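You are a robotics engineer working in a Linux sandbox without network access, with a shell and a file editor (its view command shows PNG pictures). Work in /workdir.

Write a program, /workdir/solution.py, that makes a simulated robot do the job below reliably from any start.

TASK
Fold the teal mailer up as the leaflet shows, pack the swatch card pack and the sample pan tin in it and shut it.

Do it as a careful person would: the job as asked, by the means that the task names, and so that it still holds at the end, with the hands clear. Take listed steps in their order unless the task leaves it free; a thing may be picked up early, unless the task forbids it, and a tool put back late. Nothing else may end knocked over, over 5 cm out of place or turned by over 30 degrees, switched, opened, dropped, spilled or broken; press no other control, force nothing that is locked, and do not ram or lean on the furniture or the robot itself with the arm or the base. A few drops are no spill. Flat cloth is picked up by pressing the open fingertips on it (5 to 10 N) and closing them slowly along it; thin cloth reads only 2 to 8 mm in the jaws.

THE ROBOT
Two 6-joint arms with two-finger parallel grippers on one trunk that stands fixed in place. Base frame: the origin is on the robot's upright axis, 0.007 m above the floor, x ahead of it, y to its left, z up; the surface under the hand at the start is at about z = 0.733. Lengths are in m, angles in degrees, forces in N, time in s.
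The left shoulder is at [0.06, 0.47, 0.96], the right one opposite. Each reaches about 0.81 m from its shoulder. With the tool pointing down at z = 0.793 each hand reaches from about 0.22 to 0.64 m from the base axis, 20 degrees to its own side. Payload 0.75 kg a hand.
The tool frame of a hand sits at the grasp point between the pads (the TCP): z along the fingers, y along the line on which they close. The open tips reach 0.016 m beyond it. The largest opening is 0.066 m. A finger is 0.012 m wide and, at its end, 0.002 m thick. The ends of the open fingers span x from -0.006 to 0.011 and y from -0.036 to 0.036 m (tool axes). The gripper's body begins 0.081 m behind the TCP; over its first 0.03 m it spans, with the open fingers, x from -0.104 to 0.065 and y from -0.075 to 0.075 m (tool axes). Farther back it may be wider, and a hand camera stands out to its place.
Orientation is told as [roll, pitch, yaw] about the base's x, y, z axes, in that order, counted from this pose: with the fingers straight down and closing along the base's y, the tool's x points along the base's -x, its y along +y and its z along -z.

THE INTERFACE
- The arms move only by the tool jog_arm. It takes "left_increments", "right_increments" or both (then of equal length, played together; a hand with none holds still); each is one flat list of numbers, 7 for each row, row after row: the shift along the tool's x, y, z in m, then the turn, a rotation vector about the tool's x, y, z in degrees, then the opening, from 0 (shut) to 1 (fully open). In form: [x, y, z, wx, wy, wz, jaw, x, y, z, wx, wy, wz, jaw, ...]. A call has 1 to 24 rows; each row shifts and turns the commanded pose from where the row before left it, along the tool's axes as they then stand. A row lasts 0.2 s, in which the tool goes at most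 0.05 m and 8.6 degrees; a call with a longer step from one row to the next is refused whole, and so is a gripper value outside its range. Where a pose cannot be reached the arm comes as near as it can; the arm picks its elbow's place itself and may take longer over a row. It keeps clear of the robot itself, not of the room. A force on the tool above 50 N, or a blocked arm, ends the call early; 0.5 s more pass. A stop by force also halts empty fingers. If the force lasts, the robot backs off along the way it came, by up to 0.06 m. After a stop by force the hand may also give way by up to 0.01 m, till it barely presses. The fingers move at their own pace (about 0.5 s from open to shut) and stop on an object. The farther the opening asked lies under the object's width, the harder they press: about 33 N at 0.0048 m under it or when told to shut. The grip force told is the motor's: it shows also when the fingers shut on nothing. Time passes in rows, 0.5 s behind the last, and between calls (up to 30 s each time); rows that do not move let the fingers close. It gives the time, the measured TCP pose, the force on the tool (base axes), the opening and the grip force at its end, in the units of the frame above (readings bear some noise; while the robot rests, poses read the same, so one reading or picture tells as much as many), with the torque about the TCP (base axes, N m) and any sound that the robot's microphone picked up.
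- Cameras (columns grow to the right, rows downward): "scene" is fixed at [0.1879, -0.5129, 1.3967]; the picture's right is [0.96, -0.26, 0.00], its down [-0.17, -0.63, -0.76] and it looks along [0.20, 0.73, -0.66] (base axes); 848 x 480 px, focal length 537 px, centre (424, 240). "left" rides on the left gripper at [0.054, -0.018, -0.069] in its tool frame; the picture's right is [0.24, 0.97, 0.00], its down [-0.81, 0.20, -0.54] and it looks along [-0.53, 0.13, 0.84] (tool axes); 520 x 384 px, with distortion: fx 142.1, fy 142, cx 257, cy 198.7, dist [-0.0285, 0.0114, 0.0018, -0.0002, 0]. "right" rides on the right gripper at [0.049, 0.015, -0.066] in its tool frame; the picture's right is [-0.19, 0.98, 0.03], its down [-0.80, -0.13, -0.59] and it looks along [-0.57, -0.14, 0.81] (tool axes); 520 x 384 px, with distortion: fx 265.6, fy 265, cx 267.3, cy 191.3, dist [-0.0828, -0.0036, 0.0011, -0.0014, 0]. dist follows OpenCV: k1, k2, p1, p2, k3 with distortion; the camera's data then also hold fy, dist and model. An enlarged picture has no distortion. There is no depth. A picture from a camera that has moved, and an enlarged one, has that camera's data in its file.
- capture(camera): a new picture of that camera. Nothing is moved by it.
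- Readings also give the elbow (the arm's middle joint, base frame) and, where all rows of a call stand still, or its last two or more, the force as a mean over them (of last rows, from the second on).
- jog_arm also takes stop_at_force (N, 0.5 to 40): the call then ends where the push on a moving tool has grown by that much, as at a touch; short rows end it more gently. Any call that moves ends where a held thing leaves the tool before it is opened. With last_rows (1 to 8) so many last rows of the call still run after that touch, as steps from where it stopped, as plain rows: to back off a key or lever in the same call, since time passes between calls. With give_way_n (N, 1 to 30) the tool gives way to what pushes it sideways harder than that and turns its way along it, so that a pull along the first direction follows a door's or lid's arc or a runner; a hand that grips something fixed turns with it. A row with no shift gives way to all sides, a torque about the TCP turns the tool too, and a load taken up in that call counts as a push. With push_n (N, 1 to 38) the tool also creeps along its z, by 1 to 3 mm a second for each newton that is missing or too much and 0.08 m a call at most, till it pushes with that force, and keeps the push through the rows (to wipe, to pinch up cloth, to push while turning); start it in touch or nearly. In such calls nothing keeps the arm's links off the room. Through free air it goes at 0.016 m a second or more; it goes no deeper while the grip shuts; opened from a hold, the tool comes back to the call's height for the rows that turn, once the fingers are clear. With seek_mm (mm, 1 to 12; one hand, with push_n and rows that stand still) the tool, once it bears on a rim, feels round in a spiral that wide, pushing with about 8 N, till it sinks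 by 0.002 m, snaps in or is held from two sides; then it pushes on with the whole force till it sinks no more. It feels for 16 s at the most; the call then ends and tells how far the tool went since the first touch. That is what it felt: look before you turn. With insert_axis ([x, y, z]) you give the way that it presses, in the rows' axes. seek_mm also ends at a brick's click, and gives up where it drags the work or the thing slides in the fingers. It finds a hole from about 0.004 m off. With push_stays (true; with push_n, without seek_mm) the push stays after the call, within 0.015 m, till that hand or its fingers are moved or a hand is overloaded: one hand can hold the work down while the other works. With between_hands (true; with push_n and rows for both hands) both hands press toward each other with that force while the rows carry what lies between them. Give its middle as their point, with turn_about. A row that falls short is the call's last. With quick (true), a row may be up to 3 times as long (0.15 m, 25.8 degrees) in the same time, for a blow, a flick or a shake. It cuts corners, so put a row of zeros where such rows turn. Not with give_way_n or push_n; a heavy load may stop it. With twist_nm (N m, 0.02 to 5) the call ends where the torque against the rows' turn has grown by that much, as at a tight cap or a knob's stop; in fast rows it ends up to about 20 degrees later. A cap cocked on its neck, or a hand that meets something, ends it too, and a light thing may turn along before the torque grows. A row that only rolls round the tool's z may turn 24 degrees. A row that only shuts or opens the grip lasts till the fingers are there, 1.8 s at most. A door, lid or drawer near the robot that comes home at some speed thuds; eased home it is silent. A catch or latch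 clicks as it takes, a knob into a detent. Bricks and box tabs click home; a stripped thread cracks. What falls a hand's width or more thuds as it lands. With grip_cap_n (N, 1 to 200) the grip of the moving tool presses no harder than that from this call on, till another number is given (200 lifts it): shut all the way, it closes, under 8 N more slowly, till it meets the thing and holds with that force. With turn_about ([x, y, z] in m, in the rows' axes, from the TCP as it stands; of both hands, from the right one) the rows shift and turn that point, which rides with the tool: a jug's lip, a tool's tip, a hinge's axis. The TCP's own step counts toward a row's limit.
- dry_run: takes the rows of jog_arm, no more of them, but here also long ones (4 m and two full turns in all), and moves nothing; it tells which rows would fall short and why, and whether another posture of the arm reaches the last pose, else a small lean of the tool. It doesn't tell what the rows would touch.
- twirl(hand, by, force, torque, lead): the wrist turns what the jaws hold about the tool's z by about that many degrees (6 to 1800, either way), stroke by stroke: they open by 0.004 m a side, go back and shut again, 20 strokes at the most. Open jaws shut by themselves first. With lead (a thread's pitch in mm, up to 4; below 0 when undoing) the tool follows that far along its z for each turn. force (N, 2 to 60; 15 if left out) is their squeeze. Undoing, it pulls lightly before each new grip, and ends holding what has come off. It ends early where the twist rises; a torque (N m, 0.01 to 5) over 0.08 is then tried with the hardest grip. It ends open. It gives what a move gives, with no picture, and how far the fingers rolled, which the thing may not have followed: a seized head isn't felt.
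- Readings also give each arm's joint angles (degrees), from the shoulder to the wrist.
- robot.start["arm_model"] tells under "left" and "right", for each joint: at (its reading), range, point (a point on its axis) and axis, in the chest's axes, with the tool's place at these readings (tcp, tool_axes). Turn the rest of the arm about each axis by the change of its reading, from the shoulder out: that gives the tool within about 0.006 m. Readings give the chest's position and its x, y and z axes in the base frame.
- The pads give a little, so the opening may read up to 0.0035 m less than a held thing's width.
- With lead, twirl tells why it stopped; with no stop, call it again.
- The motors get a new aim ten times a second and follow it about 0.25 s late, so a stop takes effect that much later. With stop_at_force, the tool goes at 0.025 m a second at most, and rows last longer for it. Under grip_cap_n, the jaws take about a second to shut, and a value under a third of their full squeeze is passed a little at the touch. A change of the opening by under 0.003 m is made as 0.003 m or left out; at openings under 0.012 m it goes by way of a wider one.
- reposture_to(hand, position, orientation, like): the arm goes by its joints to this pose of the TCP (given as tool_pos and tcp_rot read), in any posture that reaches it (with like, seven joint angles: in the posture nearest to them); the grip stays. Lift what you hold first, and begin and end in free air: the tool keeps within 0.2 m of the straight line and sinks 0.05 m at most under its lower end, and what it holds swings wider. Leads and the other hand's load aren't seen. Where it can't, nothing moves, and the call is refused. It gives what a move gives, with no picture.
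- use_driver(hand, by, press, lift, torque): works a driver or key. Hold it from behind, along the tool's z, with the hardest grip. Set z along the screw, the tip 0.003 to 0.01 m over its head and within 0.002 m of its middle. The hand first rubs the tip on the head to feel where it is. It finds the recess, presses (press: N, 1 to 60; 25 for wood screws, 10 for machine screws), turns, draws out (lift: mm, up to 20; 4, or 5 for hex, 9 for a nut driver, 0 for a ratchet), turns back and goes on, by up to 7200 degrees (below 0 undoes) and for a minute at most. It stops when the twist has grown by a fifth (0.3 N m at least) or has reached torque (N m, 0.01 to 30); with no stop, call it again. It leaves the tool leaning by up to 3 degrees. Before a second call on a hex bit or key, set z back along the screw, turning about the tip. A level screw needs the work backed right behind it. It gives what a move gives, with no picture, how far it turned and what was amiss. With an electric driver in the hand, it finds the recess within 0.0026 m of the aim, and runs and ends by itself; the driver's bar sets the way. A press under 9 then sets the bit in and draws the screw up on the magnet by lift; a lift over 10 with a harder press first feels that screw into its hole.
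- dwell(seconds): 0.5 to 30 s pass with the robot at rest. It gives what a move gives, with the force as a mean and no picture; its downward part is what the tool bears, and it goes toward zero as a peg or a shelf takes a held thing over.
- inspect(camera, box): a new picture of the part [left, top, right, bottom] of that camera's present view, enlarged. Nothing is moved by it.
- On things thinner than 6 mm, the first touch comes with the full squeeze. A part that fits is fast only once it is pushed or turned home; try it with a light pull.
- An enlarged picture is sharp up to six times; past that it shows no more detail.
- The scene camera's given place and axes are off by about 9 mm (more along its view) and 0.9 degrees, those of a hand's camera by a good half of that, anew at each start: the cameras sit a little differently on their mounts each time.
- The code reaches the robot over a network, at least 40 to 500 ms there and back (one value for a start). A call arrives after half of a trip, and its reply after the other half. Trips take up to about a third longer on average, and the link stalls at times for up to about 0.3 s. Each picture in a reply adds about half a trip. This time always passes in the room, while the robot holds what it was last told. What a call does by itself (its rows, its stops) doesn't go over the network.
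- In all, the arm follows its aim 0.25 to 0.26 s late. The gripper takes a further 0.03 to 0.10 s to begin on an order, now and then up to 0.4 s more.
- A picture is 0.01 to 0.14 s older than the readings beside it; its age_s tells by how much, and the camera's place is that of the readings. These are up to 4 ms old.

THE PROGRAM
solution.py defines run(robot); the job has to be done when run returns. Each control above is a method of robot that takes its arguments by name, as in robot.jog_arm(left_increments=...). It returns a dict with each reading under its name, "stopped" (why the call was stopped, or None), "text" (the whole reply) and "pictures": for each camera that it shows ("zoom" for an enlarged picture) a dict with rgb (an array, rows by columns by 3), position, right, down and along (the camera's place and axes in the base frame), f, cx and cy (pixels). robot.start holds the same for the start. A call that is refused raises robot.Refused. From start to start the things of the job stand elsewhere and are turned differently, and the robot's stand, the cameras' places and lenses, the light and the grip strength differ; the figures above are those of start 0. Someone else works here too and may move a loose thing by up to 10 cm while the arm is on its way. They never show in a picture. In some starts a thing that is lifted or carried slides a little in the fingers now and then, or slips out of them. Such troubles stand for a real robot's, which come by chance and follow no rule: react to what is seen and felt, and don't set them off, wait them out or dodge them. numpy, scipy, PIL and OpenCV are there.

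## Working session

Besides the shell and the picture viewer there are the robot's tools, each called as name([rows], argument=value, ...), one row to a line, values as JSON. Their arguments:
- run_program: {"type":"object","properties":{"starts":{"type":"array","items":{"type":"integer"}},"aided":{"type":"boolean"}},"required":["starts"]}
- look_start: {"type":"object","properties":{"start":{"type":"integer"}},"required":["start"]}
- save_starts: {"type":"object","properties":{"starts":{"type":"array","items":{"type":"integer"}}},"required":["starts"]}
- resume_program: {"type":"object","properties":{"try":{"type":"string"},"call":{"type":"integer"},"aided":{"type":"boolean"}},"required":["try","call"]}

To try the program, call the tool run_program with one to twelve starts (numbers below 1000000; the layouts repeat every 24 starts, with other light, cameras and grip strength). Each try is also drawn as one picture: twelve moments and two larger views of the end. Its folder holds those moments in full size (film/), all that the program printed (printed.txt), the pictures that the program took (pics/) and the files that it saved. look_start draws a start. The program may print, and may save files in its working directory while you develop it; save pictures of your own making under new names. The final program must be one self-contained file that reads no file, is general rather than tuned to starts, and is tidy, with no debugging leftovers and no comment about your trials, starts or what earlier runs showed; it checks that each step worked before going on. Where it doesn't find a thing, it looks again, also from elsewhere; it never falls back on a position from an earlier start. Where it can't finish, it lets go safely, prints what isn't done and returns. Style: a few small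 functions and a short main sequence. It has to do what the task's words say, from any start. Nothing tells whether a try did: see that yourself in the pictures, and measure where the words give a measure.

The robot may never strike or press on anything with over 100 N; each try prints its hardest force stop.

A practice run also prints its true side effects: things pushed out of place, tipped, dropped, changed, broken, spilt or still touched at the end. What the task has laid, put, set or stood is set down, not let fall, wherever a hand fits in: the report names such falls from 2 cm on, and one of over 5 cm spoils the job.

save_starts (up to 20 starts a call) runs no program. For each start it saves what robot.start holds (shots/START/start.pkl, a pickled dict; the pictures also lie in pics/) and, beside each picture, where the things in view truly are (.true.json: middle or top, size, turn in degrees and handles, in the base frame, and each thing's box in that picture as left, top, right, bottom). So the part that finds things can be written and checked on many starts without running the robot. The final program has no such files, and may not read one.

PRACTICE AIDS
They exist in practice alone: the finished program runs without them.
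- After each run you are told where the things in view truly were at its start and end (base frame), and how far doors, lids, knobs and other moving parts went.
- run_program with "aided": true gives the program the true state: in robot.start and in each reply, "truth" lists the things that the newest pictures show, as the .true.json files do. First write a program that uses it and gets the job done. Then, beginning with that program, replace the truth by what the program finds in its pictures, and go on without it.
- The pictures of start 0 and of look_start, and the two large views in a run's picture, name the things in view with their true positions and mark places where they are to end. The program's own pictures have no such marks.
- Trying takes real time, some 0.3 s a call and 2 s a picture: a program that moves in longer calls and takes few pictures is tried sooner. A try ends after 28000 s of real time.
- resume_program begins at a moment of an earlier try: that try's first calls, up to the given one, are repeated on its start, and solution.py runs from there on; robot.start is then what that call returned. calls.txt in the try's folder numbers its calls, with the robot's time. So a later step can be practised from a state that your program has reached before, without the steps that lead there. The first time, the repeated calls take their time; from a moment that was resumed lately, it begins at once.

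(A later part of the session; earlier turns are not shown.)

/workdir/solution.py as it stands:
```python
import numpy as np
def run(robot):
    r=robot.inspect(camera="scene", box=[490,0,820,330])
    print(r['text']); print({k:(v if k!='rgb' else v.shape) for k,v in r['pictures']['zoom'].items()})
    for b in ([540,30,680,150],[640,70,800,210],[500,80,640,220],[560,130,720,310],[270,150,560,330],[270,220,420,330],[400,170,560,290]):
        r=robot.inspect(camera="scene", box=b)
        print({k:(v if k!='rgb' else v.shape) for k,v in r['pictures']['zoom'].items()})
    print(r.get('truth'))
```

run_program(starts=[17], aided=true)

```text
start 17: the program ran to its end; ended at 1 s after 8 calls; force stops 0; side effects: none; picture: runs/003_start17/film.png
truly, at the start (base frame, m): teal mailer middle [0.454, -0.091, 0.738], turned -4.0 degrees; swatch card pack middle [0.304, -0.348, 0.745], turned 139.0 degrees; teal mailer inside top [0.454, -0.087, 0.74], turned -4.0 degrees; sample pan tin middle [0.338, 0.183, 0.745], turned -141.0 degrees; teal mailer left front ear middle [0.346, -0.162, 0.738], turned to -0.0 degrees (shut 90.0, open 0.0); teal mailer front wall middle [0.448, -0.171, 0.738], turned to 0.0 degrees (shut 90.0, open 0.0); teal mailer left lid wing middle [0.372, 0.075, 0.738], turned to 0.0 degrees (shut 90.0, open 0.0); teal mailer left back ear middle [0.357, -0.005, 0.738], turned to 0.0 degrees (shut 90.0, open 0.0); teal mailer left outer wall middle [0.341, -0.083, 0.738], turned to -0.0 degrees (shut 90.0, open 0.0); teal mailer left wall top middle [0.309, -0.08, 0.738], turned to -0.0 degrees (shut 90.0, open 0.0); teal mailer left inner wall middle [0.278, -0.078, 0.738], turned to -0.0 degrees (shut 90.0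, open 0.0); teal mailer lid middle [0.465, 0.068, 0.738], turned to -0.0 degrees (shut 90.0, open 0.0); teal mailer right front ear middle [0.55, -0.177, 0.738], turned to -0.0 degrees (shut 90.0, open 0.0); teal mailer back wall middle [0.459, -0.01, 0.738], turned to -0.0 degrees (shut 90.0, open 0.0); teal mailer tuck flap middle [0.47, 0.143, 0.738], turned to -0.0 degrees (shut 90.0, open 0.0); teal mailer right outer wall middle [0.566, -0.099, 0.738], turned to -0.0 degrees (shut 90.0, open 0.0)
truly, at the end (base frame, m): teal mailer middle [0.454, -0.091, 0.738], turned -4.0 degrees; swatch card pack middle [0.304, -0.348, 0.745], turned 139.0 degrees; teal mailer inside top [0.454, -0.087, 0.74], turned -4.0 degrees; sample pan tin middle [0.338, 0.183, 0.745], turned -141.0 degrees; teal mailer left front ear middle [0.346, -0.162, 0.738], turned to -0.0 degrees (shut 90.0, open 0.0); teal mailer front wall middle [0.448, -0.171, 0.738], turned to 0.0 degrees (shut 90.0, open 0.0); teal mailer left lid wing middle [0.372, 0.075, 0.738], turned to 0.0 degrees (shut 90.0, open 0.0); teal mailer left back ear middle [0.357, -0.005, 0.738], turned to 0.0 degrees (shut 90.0, open 0.0); teal mailer left outer wall middle [0.341, -0.083, 0.738], turned to -0.0 degrees (shut 90.0, open 0.0); teal mailer left wall top middle [0.309, -0.08, 0.738], turned to -0.0 degrees (shut 90.0, open 0.0); teal mailer left inner wall middle [0.278, -0.078, 0.738], turned to -0.0 degrees (shut 90.0, open 0.0); teal mailer lid middle [0.465, 0.068, 0.738], turned to -0.0 degrees (shut 90.0, open 0.0); teal mailer right front ear middle [0.55, -0.177, 0.738], turned to -0.0 degrees (shut 90.0, open 0.0); teal mailer back wall middle [0.459, -0.01, 0.738], turned to -0.0 degrees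 (shut 90.0, open 0.0); teal mailer tuck flap middle [0.47, 0.143, 0.738], turned to -0.0 degrees (shut 90.0, open 0.0); teal mailer right outer wall middle [0.566, -0.099, 0.738], turned to -0.0 degrees (shut 90.0, open 0.0)
truly, parts that move: teal mailer left front ear turns from 90 (shut) to 0 (open) degrees: -0 at the start, -0 to -0 on the way, -0 at the end; teal mailer front wall turns from 90 (shut) to 0 (open) degrees: 0 at the start, 0 to 0 on the way, 0 at the end; teal mailer left lid wing turns from 90 (shut) to 0 (open) degrees: 0 at the start, 0 to 0 on the way, 0 at the end; teal mailer left back ear turns from 90 (shut) to 0 (open) degrees: 0 at the start, 0 to 0 on the way, 0 at the end; teal mailer left outer wall turns from 90 (shut) to 0 (open) degrees: -0 at the start, -0 to -0 on the way, -0 at the end; teal mailer left wall top turns from 90 (shut) to 0 (open) degrees: -0 at the start, -0 to -0 on the way, -0 at the end; teal mailer left inner wall turns from 90 (shut) to 0 (open) degrees: -0 at the start, -0 to -0 on the way, -0 at the end; teal mailer lid turns from 90 (shut) to 0 (open) degrees: -0 at the start, -0 to -0 on the way, -0 at the end
, 'foot_top_z': [0.737, 0.753]}, {'name': 'teal mailer left front ear', 'centre': [0.346, -0.162, 0.738], 'handles': [[0.329, -0.157, 0.738]], 'moves': 'turns', 'axis': [0.07, 1.0, 0.0], 'pivot': [0.368, -0.166, 0.738], 'now': -0.0, 'shut_open': [90.0, 0.0]}, {'name': 'teal mailer front wall', 'centre': [0.448, -0.171, 0.738], 'moves': 'turns', 'axis': [-1.0, 0.07, 0.0], 'pivot': [0.45, -0.142, 0.738], 'now': 0.0, 'shut_open': [90.0, 0.0]}, {'name': 'teal mailer left lid wing', 'centre': [0.372, 0.075, 0.738], 'handles': [[0.353, 0.087, 0.738]], 'moves': 'turns', 'axis': [0.07, 1.0, 0.0], 'pivot':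 [0.393, 0.072, 0.738], 'now': 0.0, 'shut_open': [90.0, 0.0]}, {'name': 'teal mailer left back ear', 'centre': [0.357, -0.005, 0.738], 'handles': [[0.34, -0.007, 0.738]], 'moves': 'turns', 'axis': [0.07, 1.0, 0.0], 'pivot': [0.38, -0.004, 0.738], 'now': 0.0, 'shut_open': [90.0, 0.0]}, {'name': 'teal mailer left outer wall', 'centre': [0.341, -0.083, 0.738], 'moves': 'turns', 'axis': [0.07, 1.0, 0.0], 'pivot': [0.37, -0.085, 0.738], 'now': -0.0, 'shut_open': [90.0, 0.0]}, {'name': 'teal mailer left wall top', 'centre': [0.309, -0.08, 0.738], 'moves': 'turns', 'axis': [0.07, 1.0, 0.0], 'pivot': [0.313, -0.081, 0.738], 'now': -0.0, 'shut_open': [90.0, 0.0]}, {'name': 'teal mailer left inner wall', 'centre': [0.278, -0.078, 0.738], 'handles': [[0.257, -0.077, 0.738]], 'moves': 'turns', 'axis': [0.07, 1.0, 0.0], 'pivot': [0.306, -0.08, 0.738], 'now': -0.0, 'shut_open': [90.0, 0.0]}, {'name': 'teal mailer lid', 'centre': [0.465, 0.068, 0.738], 'moves': 'turns', 'axis': [1.0, -0.07, 0.0], 'pivot': [0.461, 0.019, 0.738], 'now': -0.0, 'shut_open': [90.0, 0.0]}, {'name': 'teal mailer right front ear', 'centre': [0.55, -0.177, 0.738], 'handles': [[0.567, -0.174, 0.738]], 'moves': 'turns', 'axis': [-0.07, -1.0, 0.0], 'pivot': [0.528, -0.177, 0.738], 'now': -0.0, 'shut_open': [90.0, 0.0]}, {'name': 'teal mailer back wall', 'centre': [0.459, -0.01, 0.738], 'moves': 'turns', 'axis': [1.0, -0.07, 0.0], 'pivot': [0.457, -0.039, 0.738], 'now': -0.0, 'shut_open': [90.0, 0.0]}, {'name': 'teal mailer tuck flap', 'centre': [0.47, 0.143, 0.738], 'handles': [[0.471, 0.161, 0.738]], 'moves': 'turns', 'axis': [1.0, -0.07, 0.0], 'pivot': [0.468, 0.118, 0.738], 'now': -0.0, 'shut_open': [90.0, 0.0]}, {'name': 'teal mailer right outer wall', 'centre': [0.566, -0.099, 0.738], 'moves': 'turns', 'axis':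 [-0.07, -1.0, 0.0], 'pivot': [0.537, -0.096, 0.738], 'now': -0.0, 'shut_open': [90.0, 0.0]}]
```

```bash
cd /workdir && ls -R runs/003_start17; head -c 3500 runs/003_start17/printed.txt; cat runs/003_start17/calls.txt
```

```text
runs/003_start17:
calls.txt
film
film.png
pics
printed.txt
solution.py

runs/003_start17/film:
00_0s.png
01_0s.png
02_0s.png
03_0s.png
04_0s.png
05_0s.png
06_1s.png
07_1s.png
08_1s.png
09_1s.png
10_1s.png
11_1s.png

runs/003_start17/pics:
000_left.json
000_left.png
000_right.json
000_right.png
000_scene.json
000_scene.png
001_zoom.json
001_zoom.png
002_zoom.json
002_zoom.png
003_zoom.json
003_zoom.png
004_zoom.json
004_zoom.png
005_zoom.json
005_zoom.png
006_zoom.json
006_zoom.png
007_zoom.json
007_zoom.png
008_zoom.json
008_zoom.png
1.45 times; it has an f, cx and cy of its own
{'position': array([ 0.1605, -0.7684,  1.3899]), 'right': array([ 0.9033, -0.4291,  0.    ]), 'down': array([-0.2823, -0.5942, -0.7532]), 'along': array([ 0.3232,  0.6803, -0.6578]), 'f': 959.1, 'cx': 231.3, 'cy': 349.1, 'age_s': 0.107, 'rgb': (480, 848, 3)}
{'position': array([ 0.1605, -0.7684,  1.3899]), 'right': array([ 0.9033, -0.4291,  0.    ]), 'down': array([-0.2823, -0.5942, -0.7532]), 'along': array([ 0.3232,  0.6803, -0.6578]), 'f': 2637.6, 'cx': -320.0, 'cy': 840.0, 'age_s': 0.107, 'rgb': (480, 848, 3)}
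{'position': array([ 0.1605, -0.7684,  1.3899]), 'right': array([ 0.9033, -0.4291,  0.    ]), 'down': array([-0.2823, -0.5942, -0.7532]), 'along': array([ 0.3232,  0.6803, -0.6578]), 'f': 2260.8, 'cx': -590.9, 'cy': 582.9, 'age_s': 0.12, 'rgb': (480, 848, 3)}
{'position': array([ 0.1605, -0.7684,  1.3899]), 'right': array([ 0.9033, -0.4291,  0.    ]), 'down': array([-0.2823, -0.5942, -0.7532]), 'along': array([ 0.3232,  0.6803, -0.6578]), 'f': 2260.8, 'cx': -76.6, 'cy': 548.6, 'age_s': 0.11, 'rgb': (480, 848, 3)}
{'position': array([ 0.1605, -0.7684,  1.3899]), 'right': array([ 0.9033, -0.4291,  0.    ]), 'down': array([-0.2823, -0.5942, -0.7532]), 'along': array([ 0.3232,  0.6803, -0.6578]), 'f': 1758.4, 'cx': -152.0, 'cy': 293.3, 'age_s': 0.133, 'rgb': (480, 848, 3)}
{'position': array([ 0.1605, -0.7684,  1.3899]), 'right': array([ 0.9033, -0.4291,  0.    ]), 'down': array([-0.2823, -0.5942, -0.7532]), 'along': array([ 0.3232,  0.6803, -0.6578]), 'f': 1758.4, 'cx': 448.0, 'cy': 240.0, 'age_s': 0.113, 'rgb': (480, 848, 3)}
{'position': array([ 0.1605, -0.7684,  1.3899]), 'right': array([ 0.9033, -0.4291,  0.    ]), 'down': array([-0.2823, -0.5942, -0.7532]), 'along': array([ 0.3232,  0.6803, -0.6578]), 'f': 2877.4, 'cx': 768.7, 'cy': 87.3, 'age_s': 0.137, 'rgb': (480, 848, 3)}
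{'position': array([ 0.1605, -0.7684,  1.3899]), 'right': array([ 0.9033, -0.4291,  0.    ]), 'down': array([-0.2823, -0.5942, -0.7532]), 'along': array([ 0.3232,  0.6803, -0.6578]), 'f': 2637.6, 'cx': 200.0, 'cy': 280.0, 'age_s': 0.126, 'rgb': (480, 848, 3)}
[{'name': 'teal mailer', 'centre': [0.454, -0.091, 0.738], 'size': [0.166, 0.103, 0.003], 'yaw': -4.0, 'tilt': 0, 'foot_top_z': [0.737, 0.74]}, {'name': 'swatch card pack', 'centre': [0.304, -0.348, 0.745], 'size': [0.076, 0.051, 0.016], 'yaw': 139.0, 'tilt': 0, 'foot_top_z': [0.737, 0.753]}, {'name': 'teal mailer inside', 'top': [0.454, -0.087, 0.74], 'size': [0.122, 0.076], 'yaw': -4.0}, {'name': 'sample pan tin', 'centre': [0.338, 0.183, 0.745], 'size': [0.067, 0.042, 0.017], 'yaw': -141.0, 'tilt': 0, 'foot_top_z': [0.737, 0.753]}, {'name': 'teal mailer left front ear', 'centre': [0.346, -0.162, 0.738], 'handles': [[0.329, -0.157, 0.738]], 'moves': 'turns', 'axis': [0.07, 1.0, 0.0], 'pivot': [0.368, -0.166, 0.738], 'now': -0.0, 'shut_open': [90.0, 0.0]}, {'name': 'teal mailer front wall', 'centre': [0.448, -0.171, 0.738], 'moves': 'turns', 'axis': [-1.0, 0.07, 0.0], 'pivot': [0.45, -0.142, 0.738], 'now': 0.0, 'shut_open': [90.0, 0.0]}, {'name': 'teal mailer left lid wing', 'centre': [0.372, 0.075, 0.738], 'handles': [[0.353, 0.087, 0.738]], 'moves': 'turns', 'axis': [0.07, 1.0, 0.0], 'pivot': [0.393, 0.072, 0.738], 'now': 0.0, 'shut_open': [90.0, 0.0]}, {'name': 'teal mailer left back ear', 'centre': [0.357, -0.005, 0.738], 'handles': [[0.34, -0.007, 0.738]], 'moves': 'turns', 'axis': [0.07, 1.0, 0.0], 'pivot': [0.38, -0.004, 0.738], 'now': 0.0, 'shu1 0.1 s inspect
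2 0.1 s inspect
3 0.2 s inspect
4 0.3 s inspect
5 0.4 s inspect
6 0.5 s inspect
7 0.6 s inspect
8 0.7 s inspect
```

View /workdir/runs/003_start17/pics/002_zoom.png

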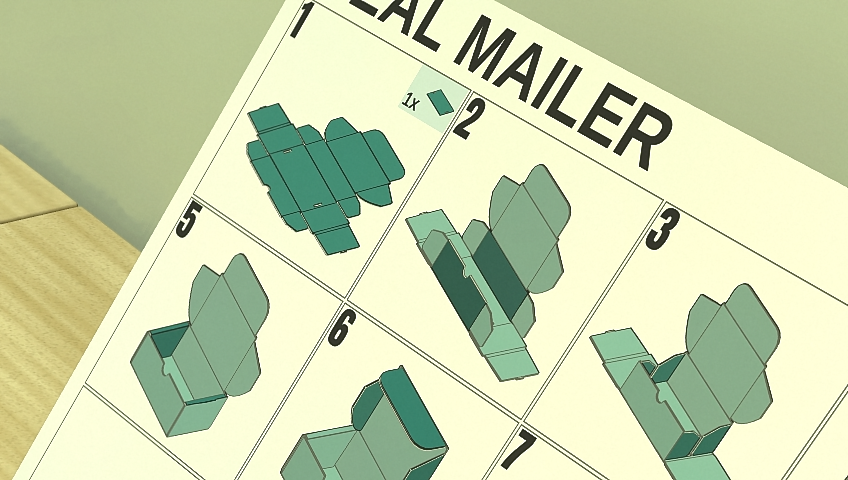

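View /workdir/runs/003_start17/pics/003_zoom.png

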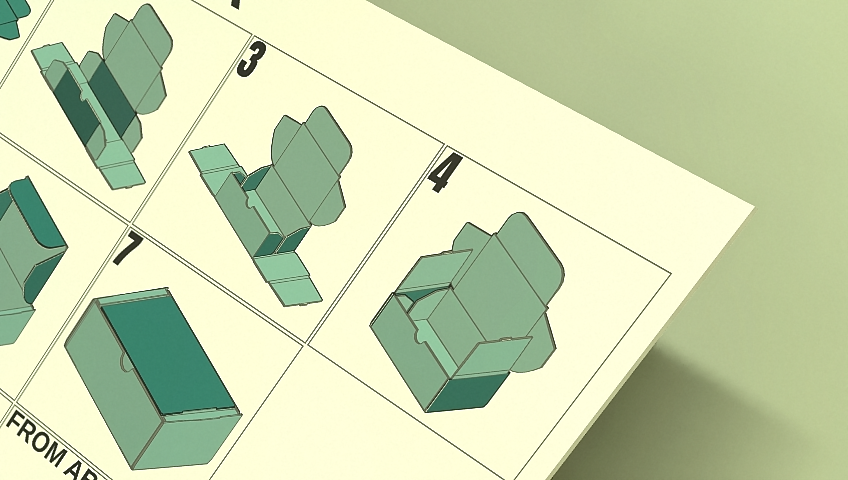

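View /workdir/runs/003_start17/pics/004_zoom.png

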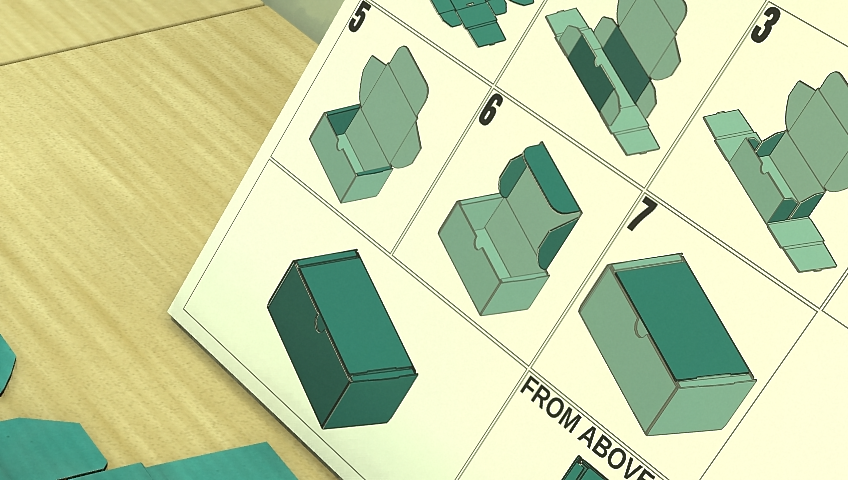

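View /workdir/runs/003_start17/pics/005_zoom.png

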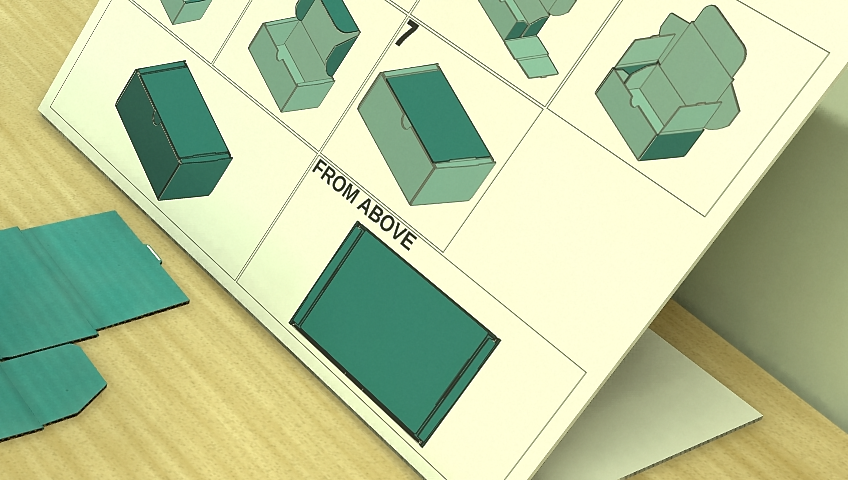

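View /workdir/runs/003_start17/pics/006_zoom.png

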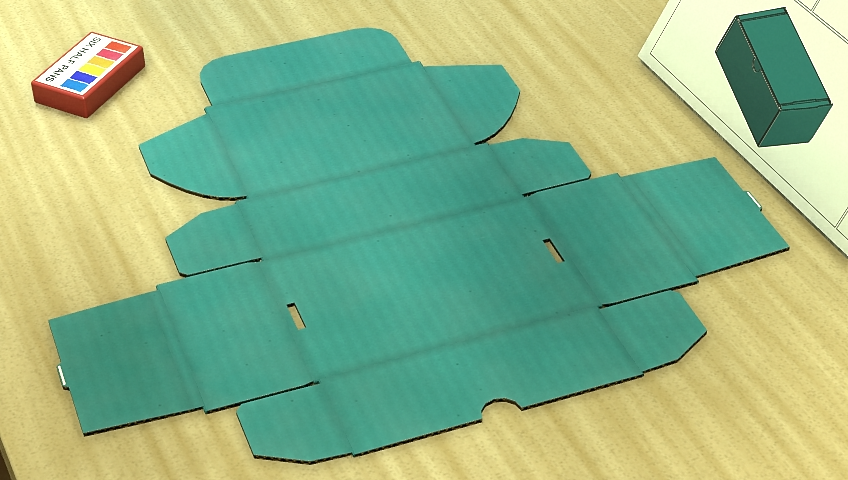

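View /workdir/runs/003_start17/pics/007_zoom.png

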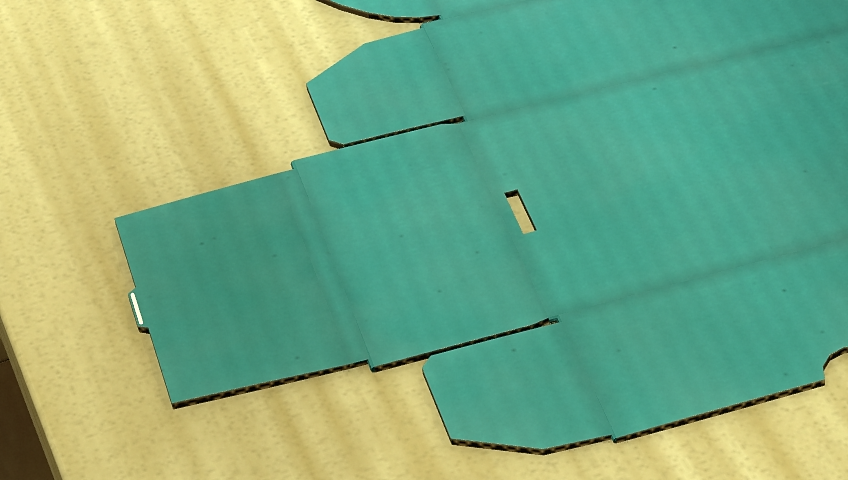

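```bash
cd /workdir && cat > dev/geom0.py <<'E'
import json, numpy as np, collections
from scipy.optimize import least_squares
D=[]
for i in range(24):
    T={}
    for c in ['scene','left','right']:
        for t in json.load(open(f'shots/{i}/pics/000_{c}.true.json'))['things']: T[t['name']]=t
    D.append(T)
poses=[np.array([*T['teal mailer']['centre'][:2],np.radians(T['teal mailer']['yaw'])]) for T in D]
def pts(T):
    o={}
    for n,t in T.items():
        if 'mailer' not in n: continue
        for k in ('centre','pivot','top'):
            if k in t: o[n[12:],k]=np.array(t[k][:2])
        if 'handles' in t: o[n[12:],'h']=np.array(t['handles'][0][:2])
    return o
P=[pts(T) for T in D]
def loc(p,q):
    c,s=np.cos(p[2]),np.sin(p[2]); d=q-p[:2]; return np.array([c*d[0]+s*d[1],-s*d[0]+c*d[1]])
for it in range(8):
    A=collections.defaultdict(list)
    for p,o in zip(poses,P):
        for k,q in o.items(): A[k].append(loc(p,q))
    M={k:np.mean(v,0) for k,v in A.items()}
    poses=[least_squares(lambda p:np.concatenate([loc(p,q)-M[k] for k,q in o.items()]),p).x for p,o in zip(poses,P)]
a=np.arctan2(M['tuck flap','centre'][0]-M['front wall','centre'][0],M['tuck flap','centre'][1]-M['front wall','centre'][1])
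for k in sorted(M): print(k,np.round(loc(np.array([0,0,-a]),M[k])*1000,1),np.round(np.std(A[k],0)*1000,2),len(A[k]))
json.dump([list(p[:2])+[p[2]-a] for p in poses],open('dev/poses.json','w'))
E
python3 dev/geom0.py
```

```text
('', 'centre') [-0.  0.] [0.25 0.24] 24
('back wall', 'centre') [ 0.1 80.7] [0.36 0.28] 23
('back wall', 'pivot') [-0.1 51.5] [0.3  0.25] 23
('front wall', 'centre') [  0.  -80.3] [0.28 0.28] 21
('front wall', 'pivot') [ -0.  -51.5] [0.27 0.23] 21
('inside', 'top') [-0.1  4. ] [0.27 0.27] 24
('left back ear', 'centre') [-102.4   79. ] [0.29 0.35] 18
('left back ear', 'h') [-119.4   75.4] [0.27 0.3 ] 18
('left back ear', 'pivot') [-79.9  81.3] [0.25 0.29] 18
('left front ear', 'centre') [-102.5  -79.1] [0.26 0.33] 16
('left front ear', 'h') [-119.5  -75.3] [0.3  0.26] 16
('left front ear', 'pivot') [-80.1 -81.2] [0.28 0.26] 16
('left inner wall', 'centre') [-176.4    0.3] [0.27 0.3 ] 15
('left inner wall', 'h') [-197.3    0.2] [0.27 0.23] 15
('left inner wall', 'pivot') [-148.1    0.2] [0.26 0.33] 15
('left lid wing', 'centre') [-93.1 159.9] [0.25 0.2 ] 14
('left lid wing', 'h') [-112.8  170.2] [0.25 0.29] 14
('left lid wing', 'pivot') [-71.9 157.9] [0.25 0.25] 14
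('left outer wall', 'centre') [-112.6    0. ] [0.25 0.17] 19
('left outer wall', 'pivot') [-83.3  -0. ] [0.28 0.27] 19
('left wall top', 'centre') [-1.45e+02  1.00e-01] [0.27 0.33] 18
('left wall top', 'pivot') [-1.413e+02  1.000e-01] [0.3  0.31] 18
('lid', 'centre') [1.000e-01 1.595e+02] [0.27 0.26] 14
('lid', 'pivot') [1.000e-01 1.094e+02] [0.29 0.29] 14
('right back ear', 'centre') [102.5  79. ] [0.3  0.31] 19
('right back ear', 'h') [119.4  75.1] [0.29 0.28] 19
('right back ear', 'pivot') [79.9 81.2] [0.26 0.29] 19
('right front ear', 'centre') [102.5 -79.1] [0.23 0.29] 21
('right front ear', 'h') [119.2 -75.2] [0.23 0.29] 21
('right front ear', 'pivot') [ 79.9 -81.2] [0.31 0.29] 21
('right inner wall', 'centre') [176.2  -0. ] [0.21 0.18] 19
('right inner wall', 'h') [197.1   0. ] [0.18 0.27] 19
('right inner wall', 'pivot') [ 1.48e+02 -1.00e-01] [0.27 0.28] 19
('right lid wing', 'centre') [ 93.2 159.7] [0.28 0.28] 17
('right lid wing', 'h') [113.  169.9] [0.27 0.25] 17
('right lid wing', 'pivot') [ 72.1 157.6] [0.22 0.35] 17
('right outer wall', 'centre') [ 1.125e+02 -1.000e-01] [0.32 0.26] 22
('right outer wall', 'pivot') [83.3 -0. ] [0.23 0.28] 22
('right wall top', 'centre') [ 1.449e+02 -1.000e-01] [0.23 0.3 ] 20
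('right wall top', 'pivot') [ 1.412e+02 -1.000e-01] [0.29 0.33] 20
('tuck flap', 'centre') [  0.  234.7] [0.29 0.28] 12
('tuck flap', 'h') [2.000e-01 2.523e+02] [0.24 0.22] 12
('tuck flap', 'pivot') [1.000e-01 2.093e+02] [0.26 0.24] 12
```

View /workdir/runs/003_start17/film.png

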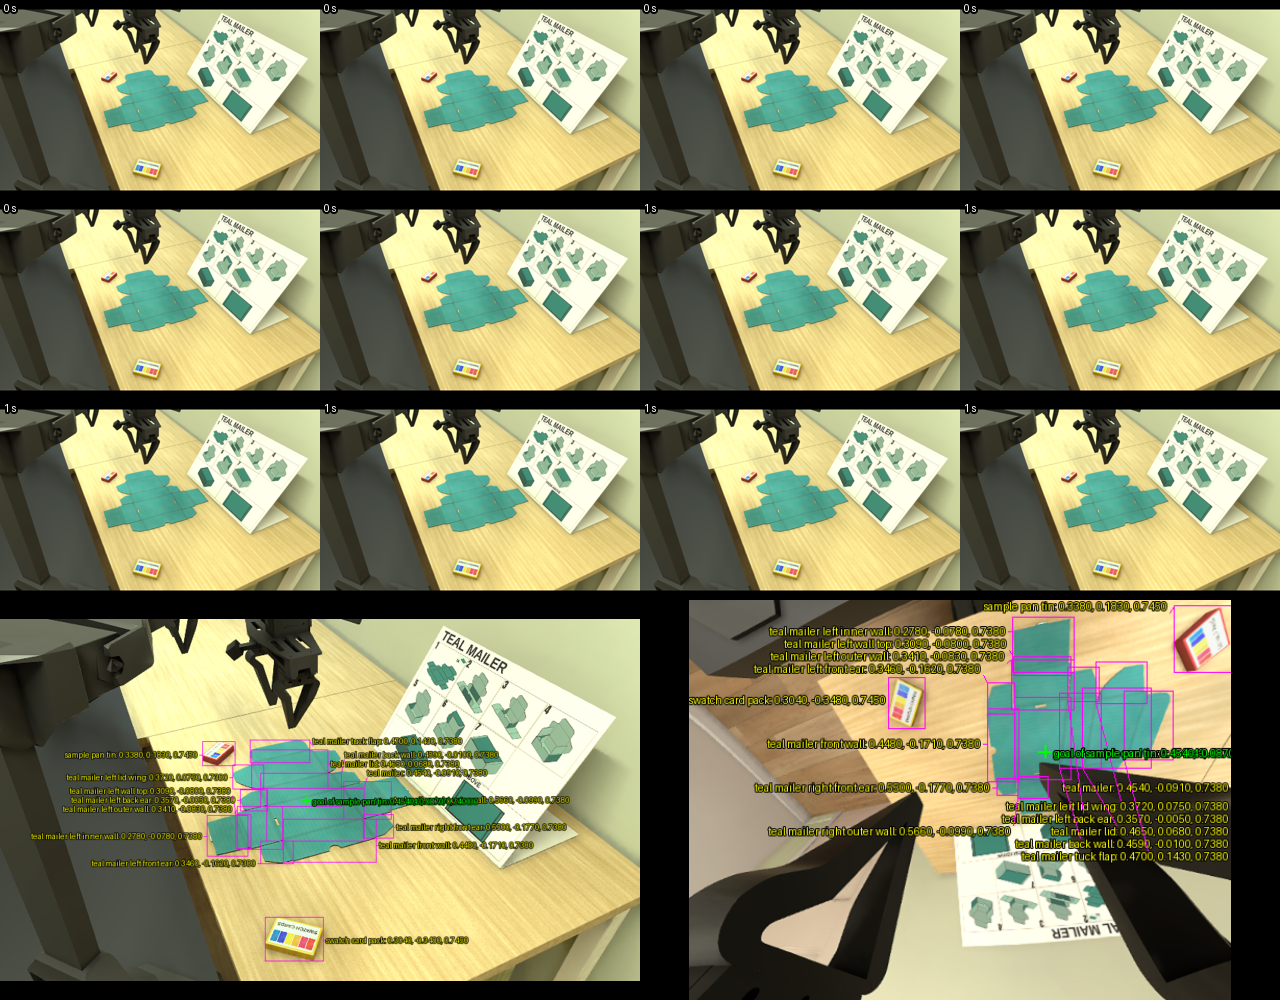

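```bash
cd /workdir && cat > dev/rect.py <<'E'
import json, numpy as np, cv2
p=json.load(open('dev/poses.json'))[17]
c=json.load(open('runs/003_start17/pics/006_zoom.json')); im=cv2.imread('runs/003_start17/pics/006_zoom.png')
# homography from corner guesses, refined by symmetry
from scipy.optimize import least_squares
px=np.array([[49,320],[84,433],[716,158],[789,248],[157,284.5],[205,411],[619,174],[698,281],[205,108],[419,61.5],[354,454],[643,374],[139,145],[502,65],[261,258.5],[524,193],[318,381],[600,305]],float)
def model(a):
    xe,yi,xo,yo,xl,xf,yf,xw,yw,xc,yc=a
    return np.array([[-xe,yi],[-xe,-yi],[xe,yi],[xe,-yi],[-141.3,yo],[-141.3,-yo],[141.3,yo],[141.3,-yo],[-xl,209.3],[xl,209.3],[-80,-yf],[80,-yf],[-xw,yw],[xw,yw],[-xc,yc],[xc,yc],[-xc,-yc],[xc,-yc]])
R0=np.array([c['right'],c['down'],c['along']]); 
def proj(P,v):
    ca,sa=np.cos(p[2]),np.sin(p[2])
    W=np.c_[p[0]+(ca*P[:,0]-sa*P[:,1])/1000,p[1]+(sa*P[:,0]+ca*P[:,1])/1000,np.full(len(P),0.7395)]
    Q=(W-c['position']-v[:3])@(cv2.Rodrigues(v[3:6])[0]@R0).T
    return Q[:,:2]/Q[:,2:]*c['f']+[c['cx']-.5,c['cy']-.5]
s=least_squares(lambda v:(proj(model(v[6:]),v)-px).ravel(),np.r_[np.zeros(6),204,48,141,50,72,80,109,120,190,80,52],loss='soft_l1')
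print(s.x.round(3),s.fun.round(1))
k=3.2
xs,ys=np.meshgrid(np.arange(-220*k,220*k)/k,np.arange(270*k,-120*k,-1)/k)
uv=proj(np.c_[xs.ravel(),ys.ravel()],s.x).reshape(*xs.shape,2).astype(np.float32)
o=cv2.remap(im,uv[...,0],uv[...,1],cv2.INTER_CUBIC)
g=o.copy()
for x in range(-220,220,10):
    cv2.line(g,(int((x+220)*k),0),(int((x+220)*k),2000),(0,0,255) if x%50==0 else (255,255,255),1)
for y in range(-120,270,10):
    cv2.line(g,(0,int((270-y)*k)),(2000,int((270-y)*k)),(0,0,255) if y%50==0 else (255,255,255),1)
o=cv2.addWeighted(o,.75,g,.25,0)
for x in range(-200,220,50): cv2.putText(o,str(x),(int((x+220)*k),15),0,.5,(0,0,0))
for y in range(-100,270,50): cv2.putText(o,str(y),(0,int((270-y)*k)),0,.5,(0,0,0))
cv2.imwrite('view/rect.png',o)
E
python3 dev/rect.py
```

```text
[-6.00000e-03 -0.00000e+00 -9.00000e-03 -2.90000e-02  1.00000e-02
  3.00000e-03  2.02908e+02  4.56160e+01  1.65415e+02  5.27140e+01
  7.20610e+01  1.14850e+02  1.09296e+02  1.20475e+02  1.85446e+02
  8.08590e+01  5.32990e+01] [ 0.  -0.2 -0.3 -0.6 -1.2 -0.2  0.4 -0.7 -0.2  0.5  0.4 -0.5 -1.3 -0.5
  0.3 -0.5  0.4 -0.5  0.5 -0.2 -0.3  0.1  0.2 -0.1 -0.2 -0.1 -0.1  0.3
  0.1  0.6  0.5  2.4  0.1  0.6 -0.   2.2]
```

View /workdir/view/rect.png

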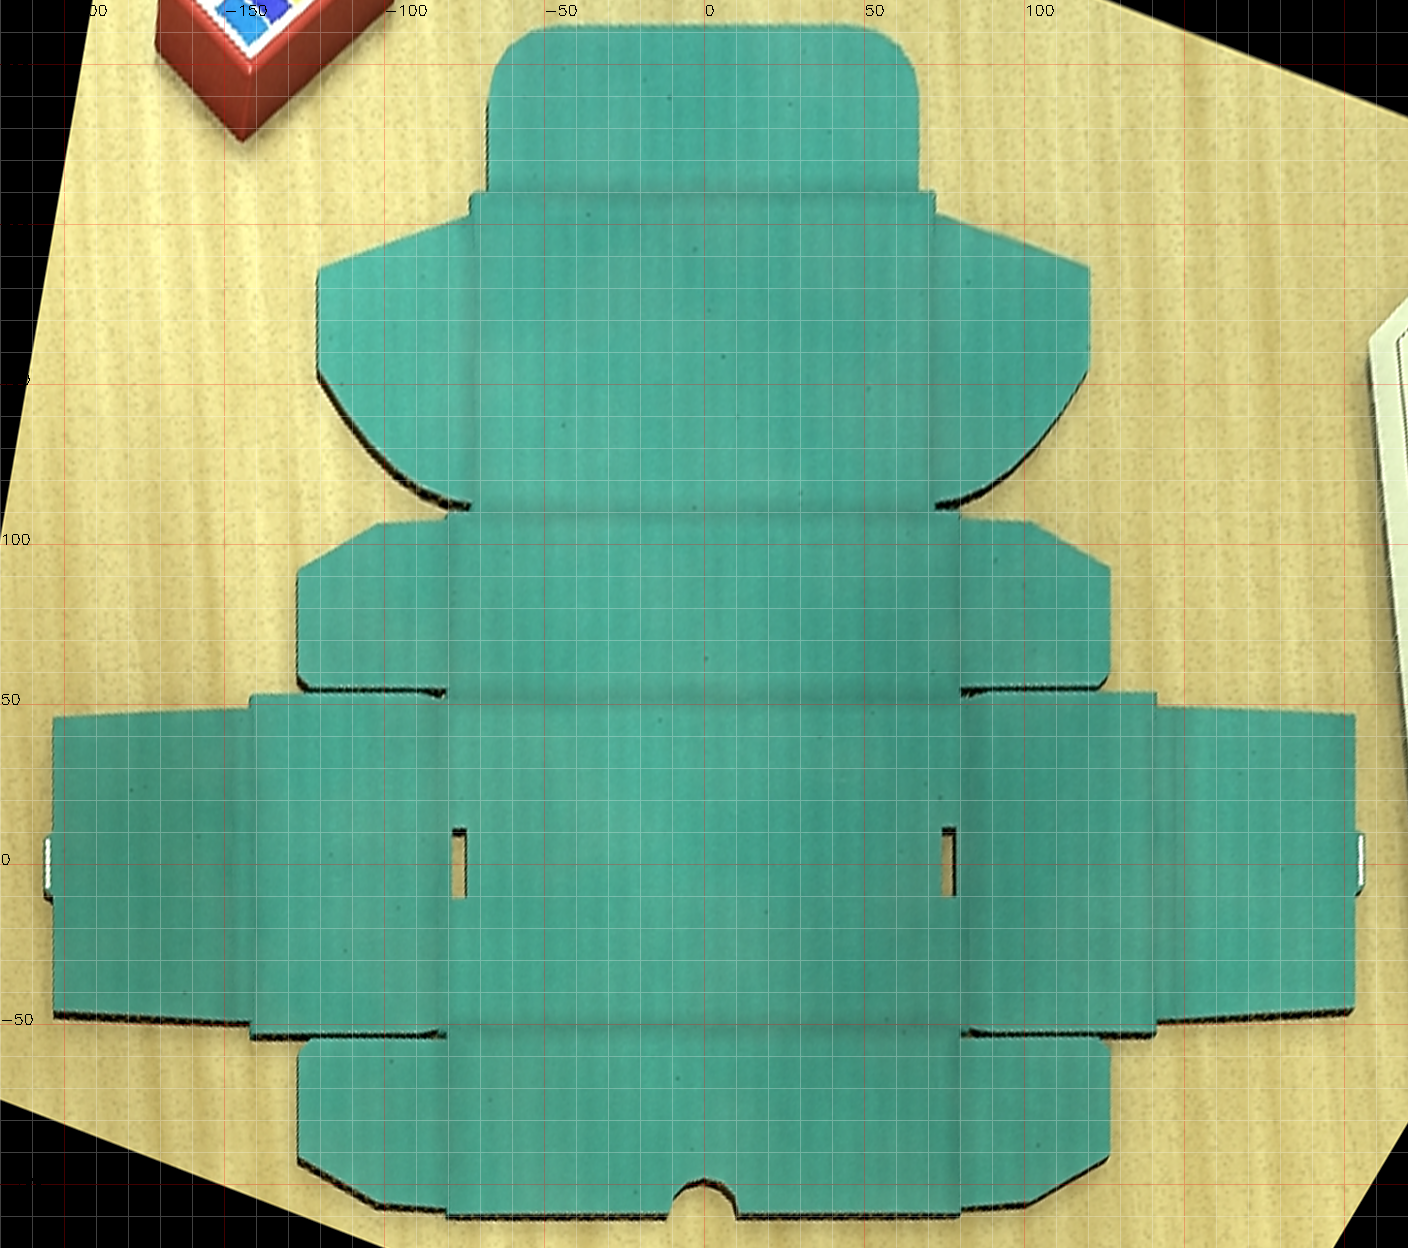

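```bash
cd /workdir
cat > dev/lib0.py <<'E'
import numpy as np, cv2, pickle
from scipy.spatial.transform import Rotation as Rot
np.set_printoptions(precision=4,suppress=True,linewidth=200)
DOWN=np.diag([-1.,1,-1])
def rot(axis,deg):
    a={'x':(1,0,0),'y':(0,1,0),'z':(0,0,1)}[axis] if isinstance(axis,str) else axis
    return Rot.from_rotvec(np.radians(deg)*np.array(a,float)).as_matrix()
def pose(p,R=np.eye(3)):
    T=np.eye(4);T[:3,:3]=R;T[:3,3]=p;return T
def rv(R): return np.degrees(Rot.from_matrix(R).as_rotvec())
inv=np.linalg.inv
class Bot:
    def __init__(s,robot):
        s.r=robot; s.log=[]; s.last=robot.start; s.truth={}
        s.cmd={h:s.read(h) for h in('left','right')}
        s.jaw={h:s.last[h+'_gripper_width']/0.066 for h in s.cmd}
        s.note(robot.start,'start')
    def note(s,r,tag):
        for t in r.get('truth') or []: s.truth[t['name'].replace('teal mailer ','')]=t
        s.log.append(dict({k:v for k,v in r.items() if k!='pictures'},tag=tag,cmd={h:T.copy() for h,T in s.cmd.items()}))
    def read(s,h):
        return pose(s.last[h+'_tool_pos'],Rot.from_euler('xyz',s.last[h+'_tcp_rot'],degrees=True).as_matrix()@DOWN)
    def rows(s,paths,**kw):
        n=max(len(p) for p in paths.values())
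        for i in range(0,n,24):
            a={}
            for h,p in paths.items():
                o=[]
                for k in range(i,min(n,i+24)):
                    T,j=p[min(k,len(p)-1)]
                    D=inv(s.cmd[h])@T; o+=[*D[:3,3],*rv(D[:3,:3]),min(1,max(0,j))]; s.cmd[h]=T.copy(); s.jaw[h]=j
                a[h+'_increments']=[float(x) for x in o]
            s.last=s.r.jog_arm(**a,**kw); s.note(s.last,'jog')
            if s.last['stopped']: print('STOP',s.last['stopped']); break
        return s.last
    def go(s,left=None,right=None,jl=None,jr=None,step=0.03,turn=8,**kw):
        g={h:(T if T is not None else s.cmd[h],j if j is not None else s.jaw[h]) for h,T,j in(('left',left,jl),('right',right,jr)) if T is not None or j is not None}
        n=1
        for h,(T,j) in g.items():
            D=inv(s.cmd[h])@T; n=max(n,int(np.ceil(max(np.linalg.norm(D[:3,3])/step,np.linalg.norm(rv(D[:3,:3]))/turn))))
        P={}
        for h,(T,j) in g.items():
            A=s.cmd[h]; w=rv(A[:3,:3].T@T[:3,:3])
            P[h]=[(pose(A[:3,3]+(T[:3,3]-A[:3,3])*k/n,A[:3,:3]@Rot.from_rotvec(np.radians(w*k/n)).as_matrix()),j) for k in range(1,n+1)]
        return s.rows(P,**kw)
    def show(s,h,tag=''):
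        M=s.read(h);C=s.cmd[h]
        print(tag,h,'t',s.last['t'],'pos',M[:3,3],'err mm',((M[:3,3]-C[:3,3])*1000).round(1),'deg',rv(M[:3,:3]@C[:3,:3].T).round(1),'F',s.last[h+'_force'],'w',s.last[h+'_gripper_width'])
    def pic(s,cam,box=None):
        r=s.r.capture(camera=cam) if box is None else s.r.inspect(camera=cam,box=[int(b) for b in box])
        s.note(r,'pic'); return r['pictures'][cam if box is None else 'zoom']
    def zoom(s,p,size):
        c=s.scene if hasattr(s,'scene') else s.pic('scene'); s.scene=c
        q=np.array([c['right'],c['down'],c['along']])@(np.array(p)-c['position'])
        u,v=q[:2]/q[2]*c['f']+[c['cx'],c['cy']]; h=size/q[2]*c['f']/2
        return s.pic('scene',[max(0,u-h*848/480),max(0,v-h),min(848,u+h*848/480),min(480,v+h)])
    def angles(s): return {k:round(t['now']) for k,t in s.truth.items() if 'now' in t and abs(t['now'])>0.5}
    def save(s): pickle.dump(s.log,open('log.pkl','wb'))
E
cat dev/lib0.py - > solution.py <<'E'
def run(robot):
    b=Bot(robot); b.scene=robot.start['pictures']['scene']
    c=b.scene
    r=b.go(left=pose([.2,.62,1.05],DOWN),right=pose([.4,-.1,.95],DOWN))
    print(r['text']); print(r.keys(), r['pictures'].keys())
    b.show('right');b.show('left')
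    for i in range(2):
        b.go(right=b.cmd['right']); b.show('right','zero')
    for d in ([0,0,-.1],[0,0,.002],[0,0,.002],[0,0,.002],[0,0,.002],[0,0,.02],[0,.002,0],[0,.002,0],[0,.002,0],[0,.05,0],[0,-.002,0],[0,-.002,0],[0,-.002,0],[0,-.05,0],[.05,0,0],[-.05,0,0]):
        b.go(right=pose(d)@b.cmd['right']); b.show('right',str(d))
    z=c['down']; p=c['position']+c['along']*0.72+z*0.03
    for a in (0,90,180):
        x=rot(z,a)@-c['along']
        R=np.c_[x,np.cross(z,x),z]
        b.go(right=pose(p,R),jr=1); b.show('right','look'); print(b.last['right_joint angles'])
        b.zoom(p-z*0.07,0.22)
        if a!=90:
            b.go(jr=0); b.zoom(p-z*0.07,0.22); b.zoom(p-z*0.02,0.09)
        else: b.zoom(p-z*0.02,0.09)
    b.pic('right')
    b.save()
E
```

```text
(no output)
```

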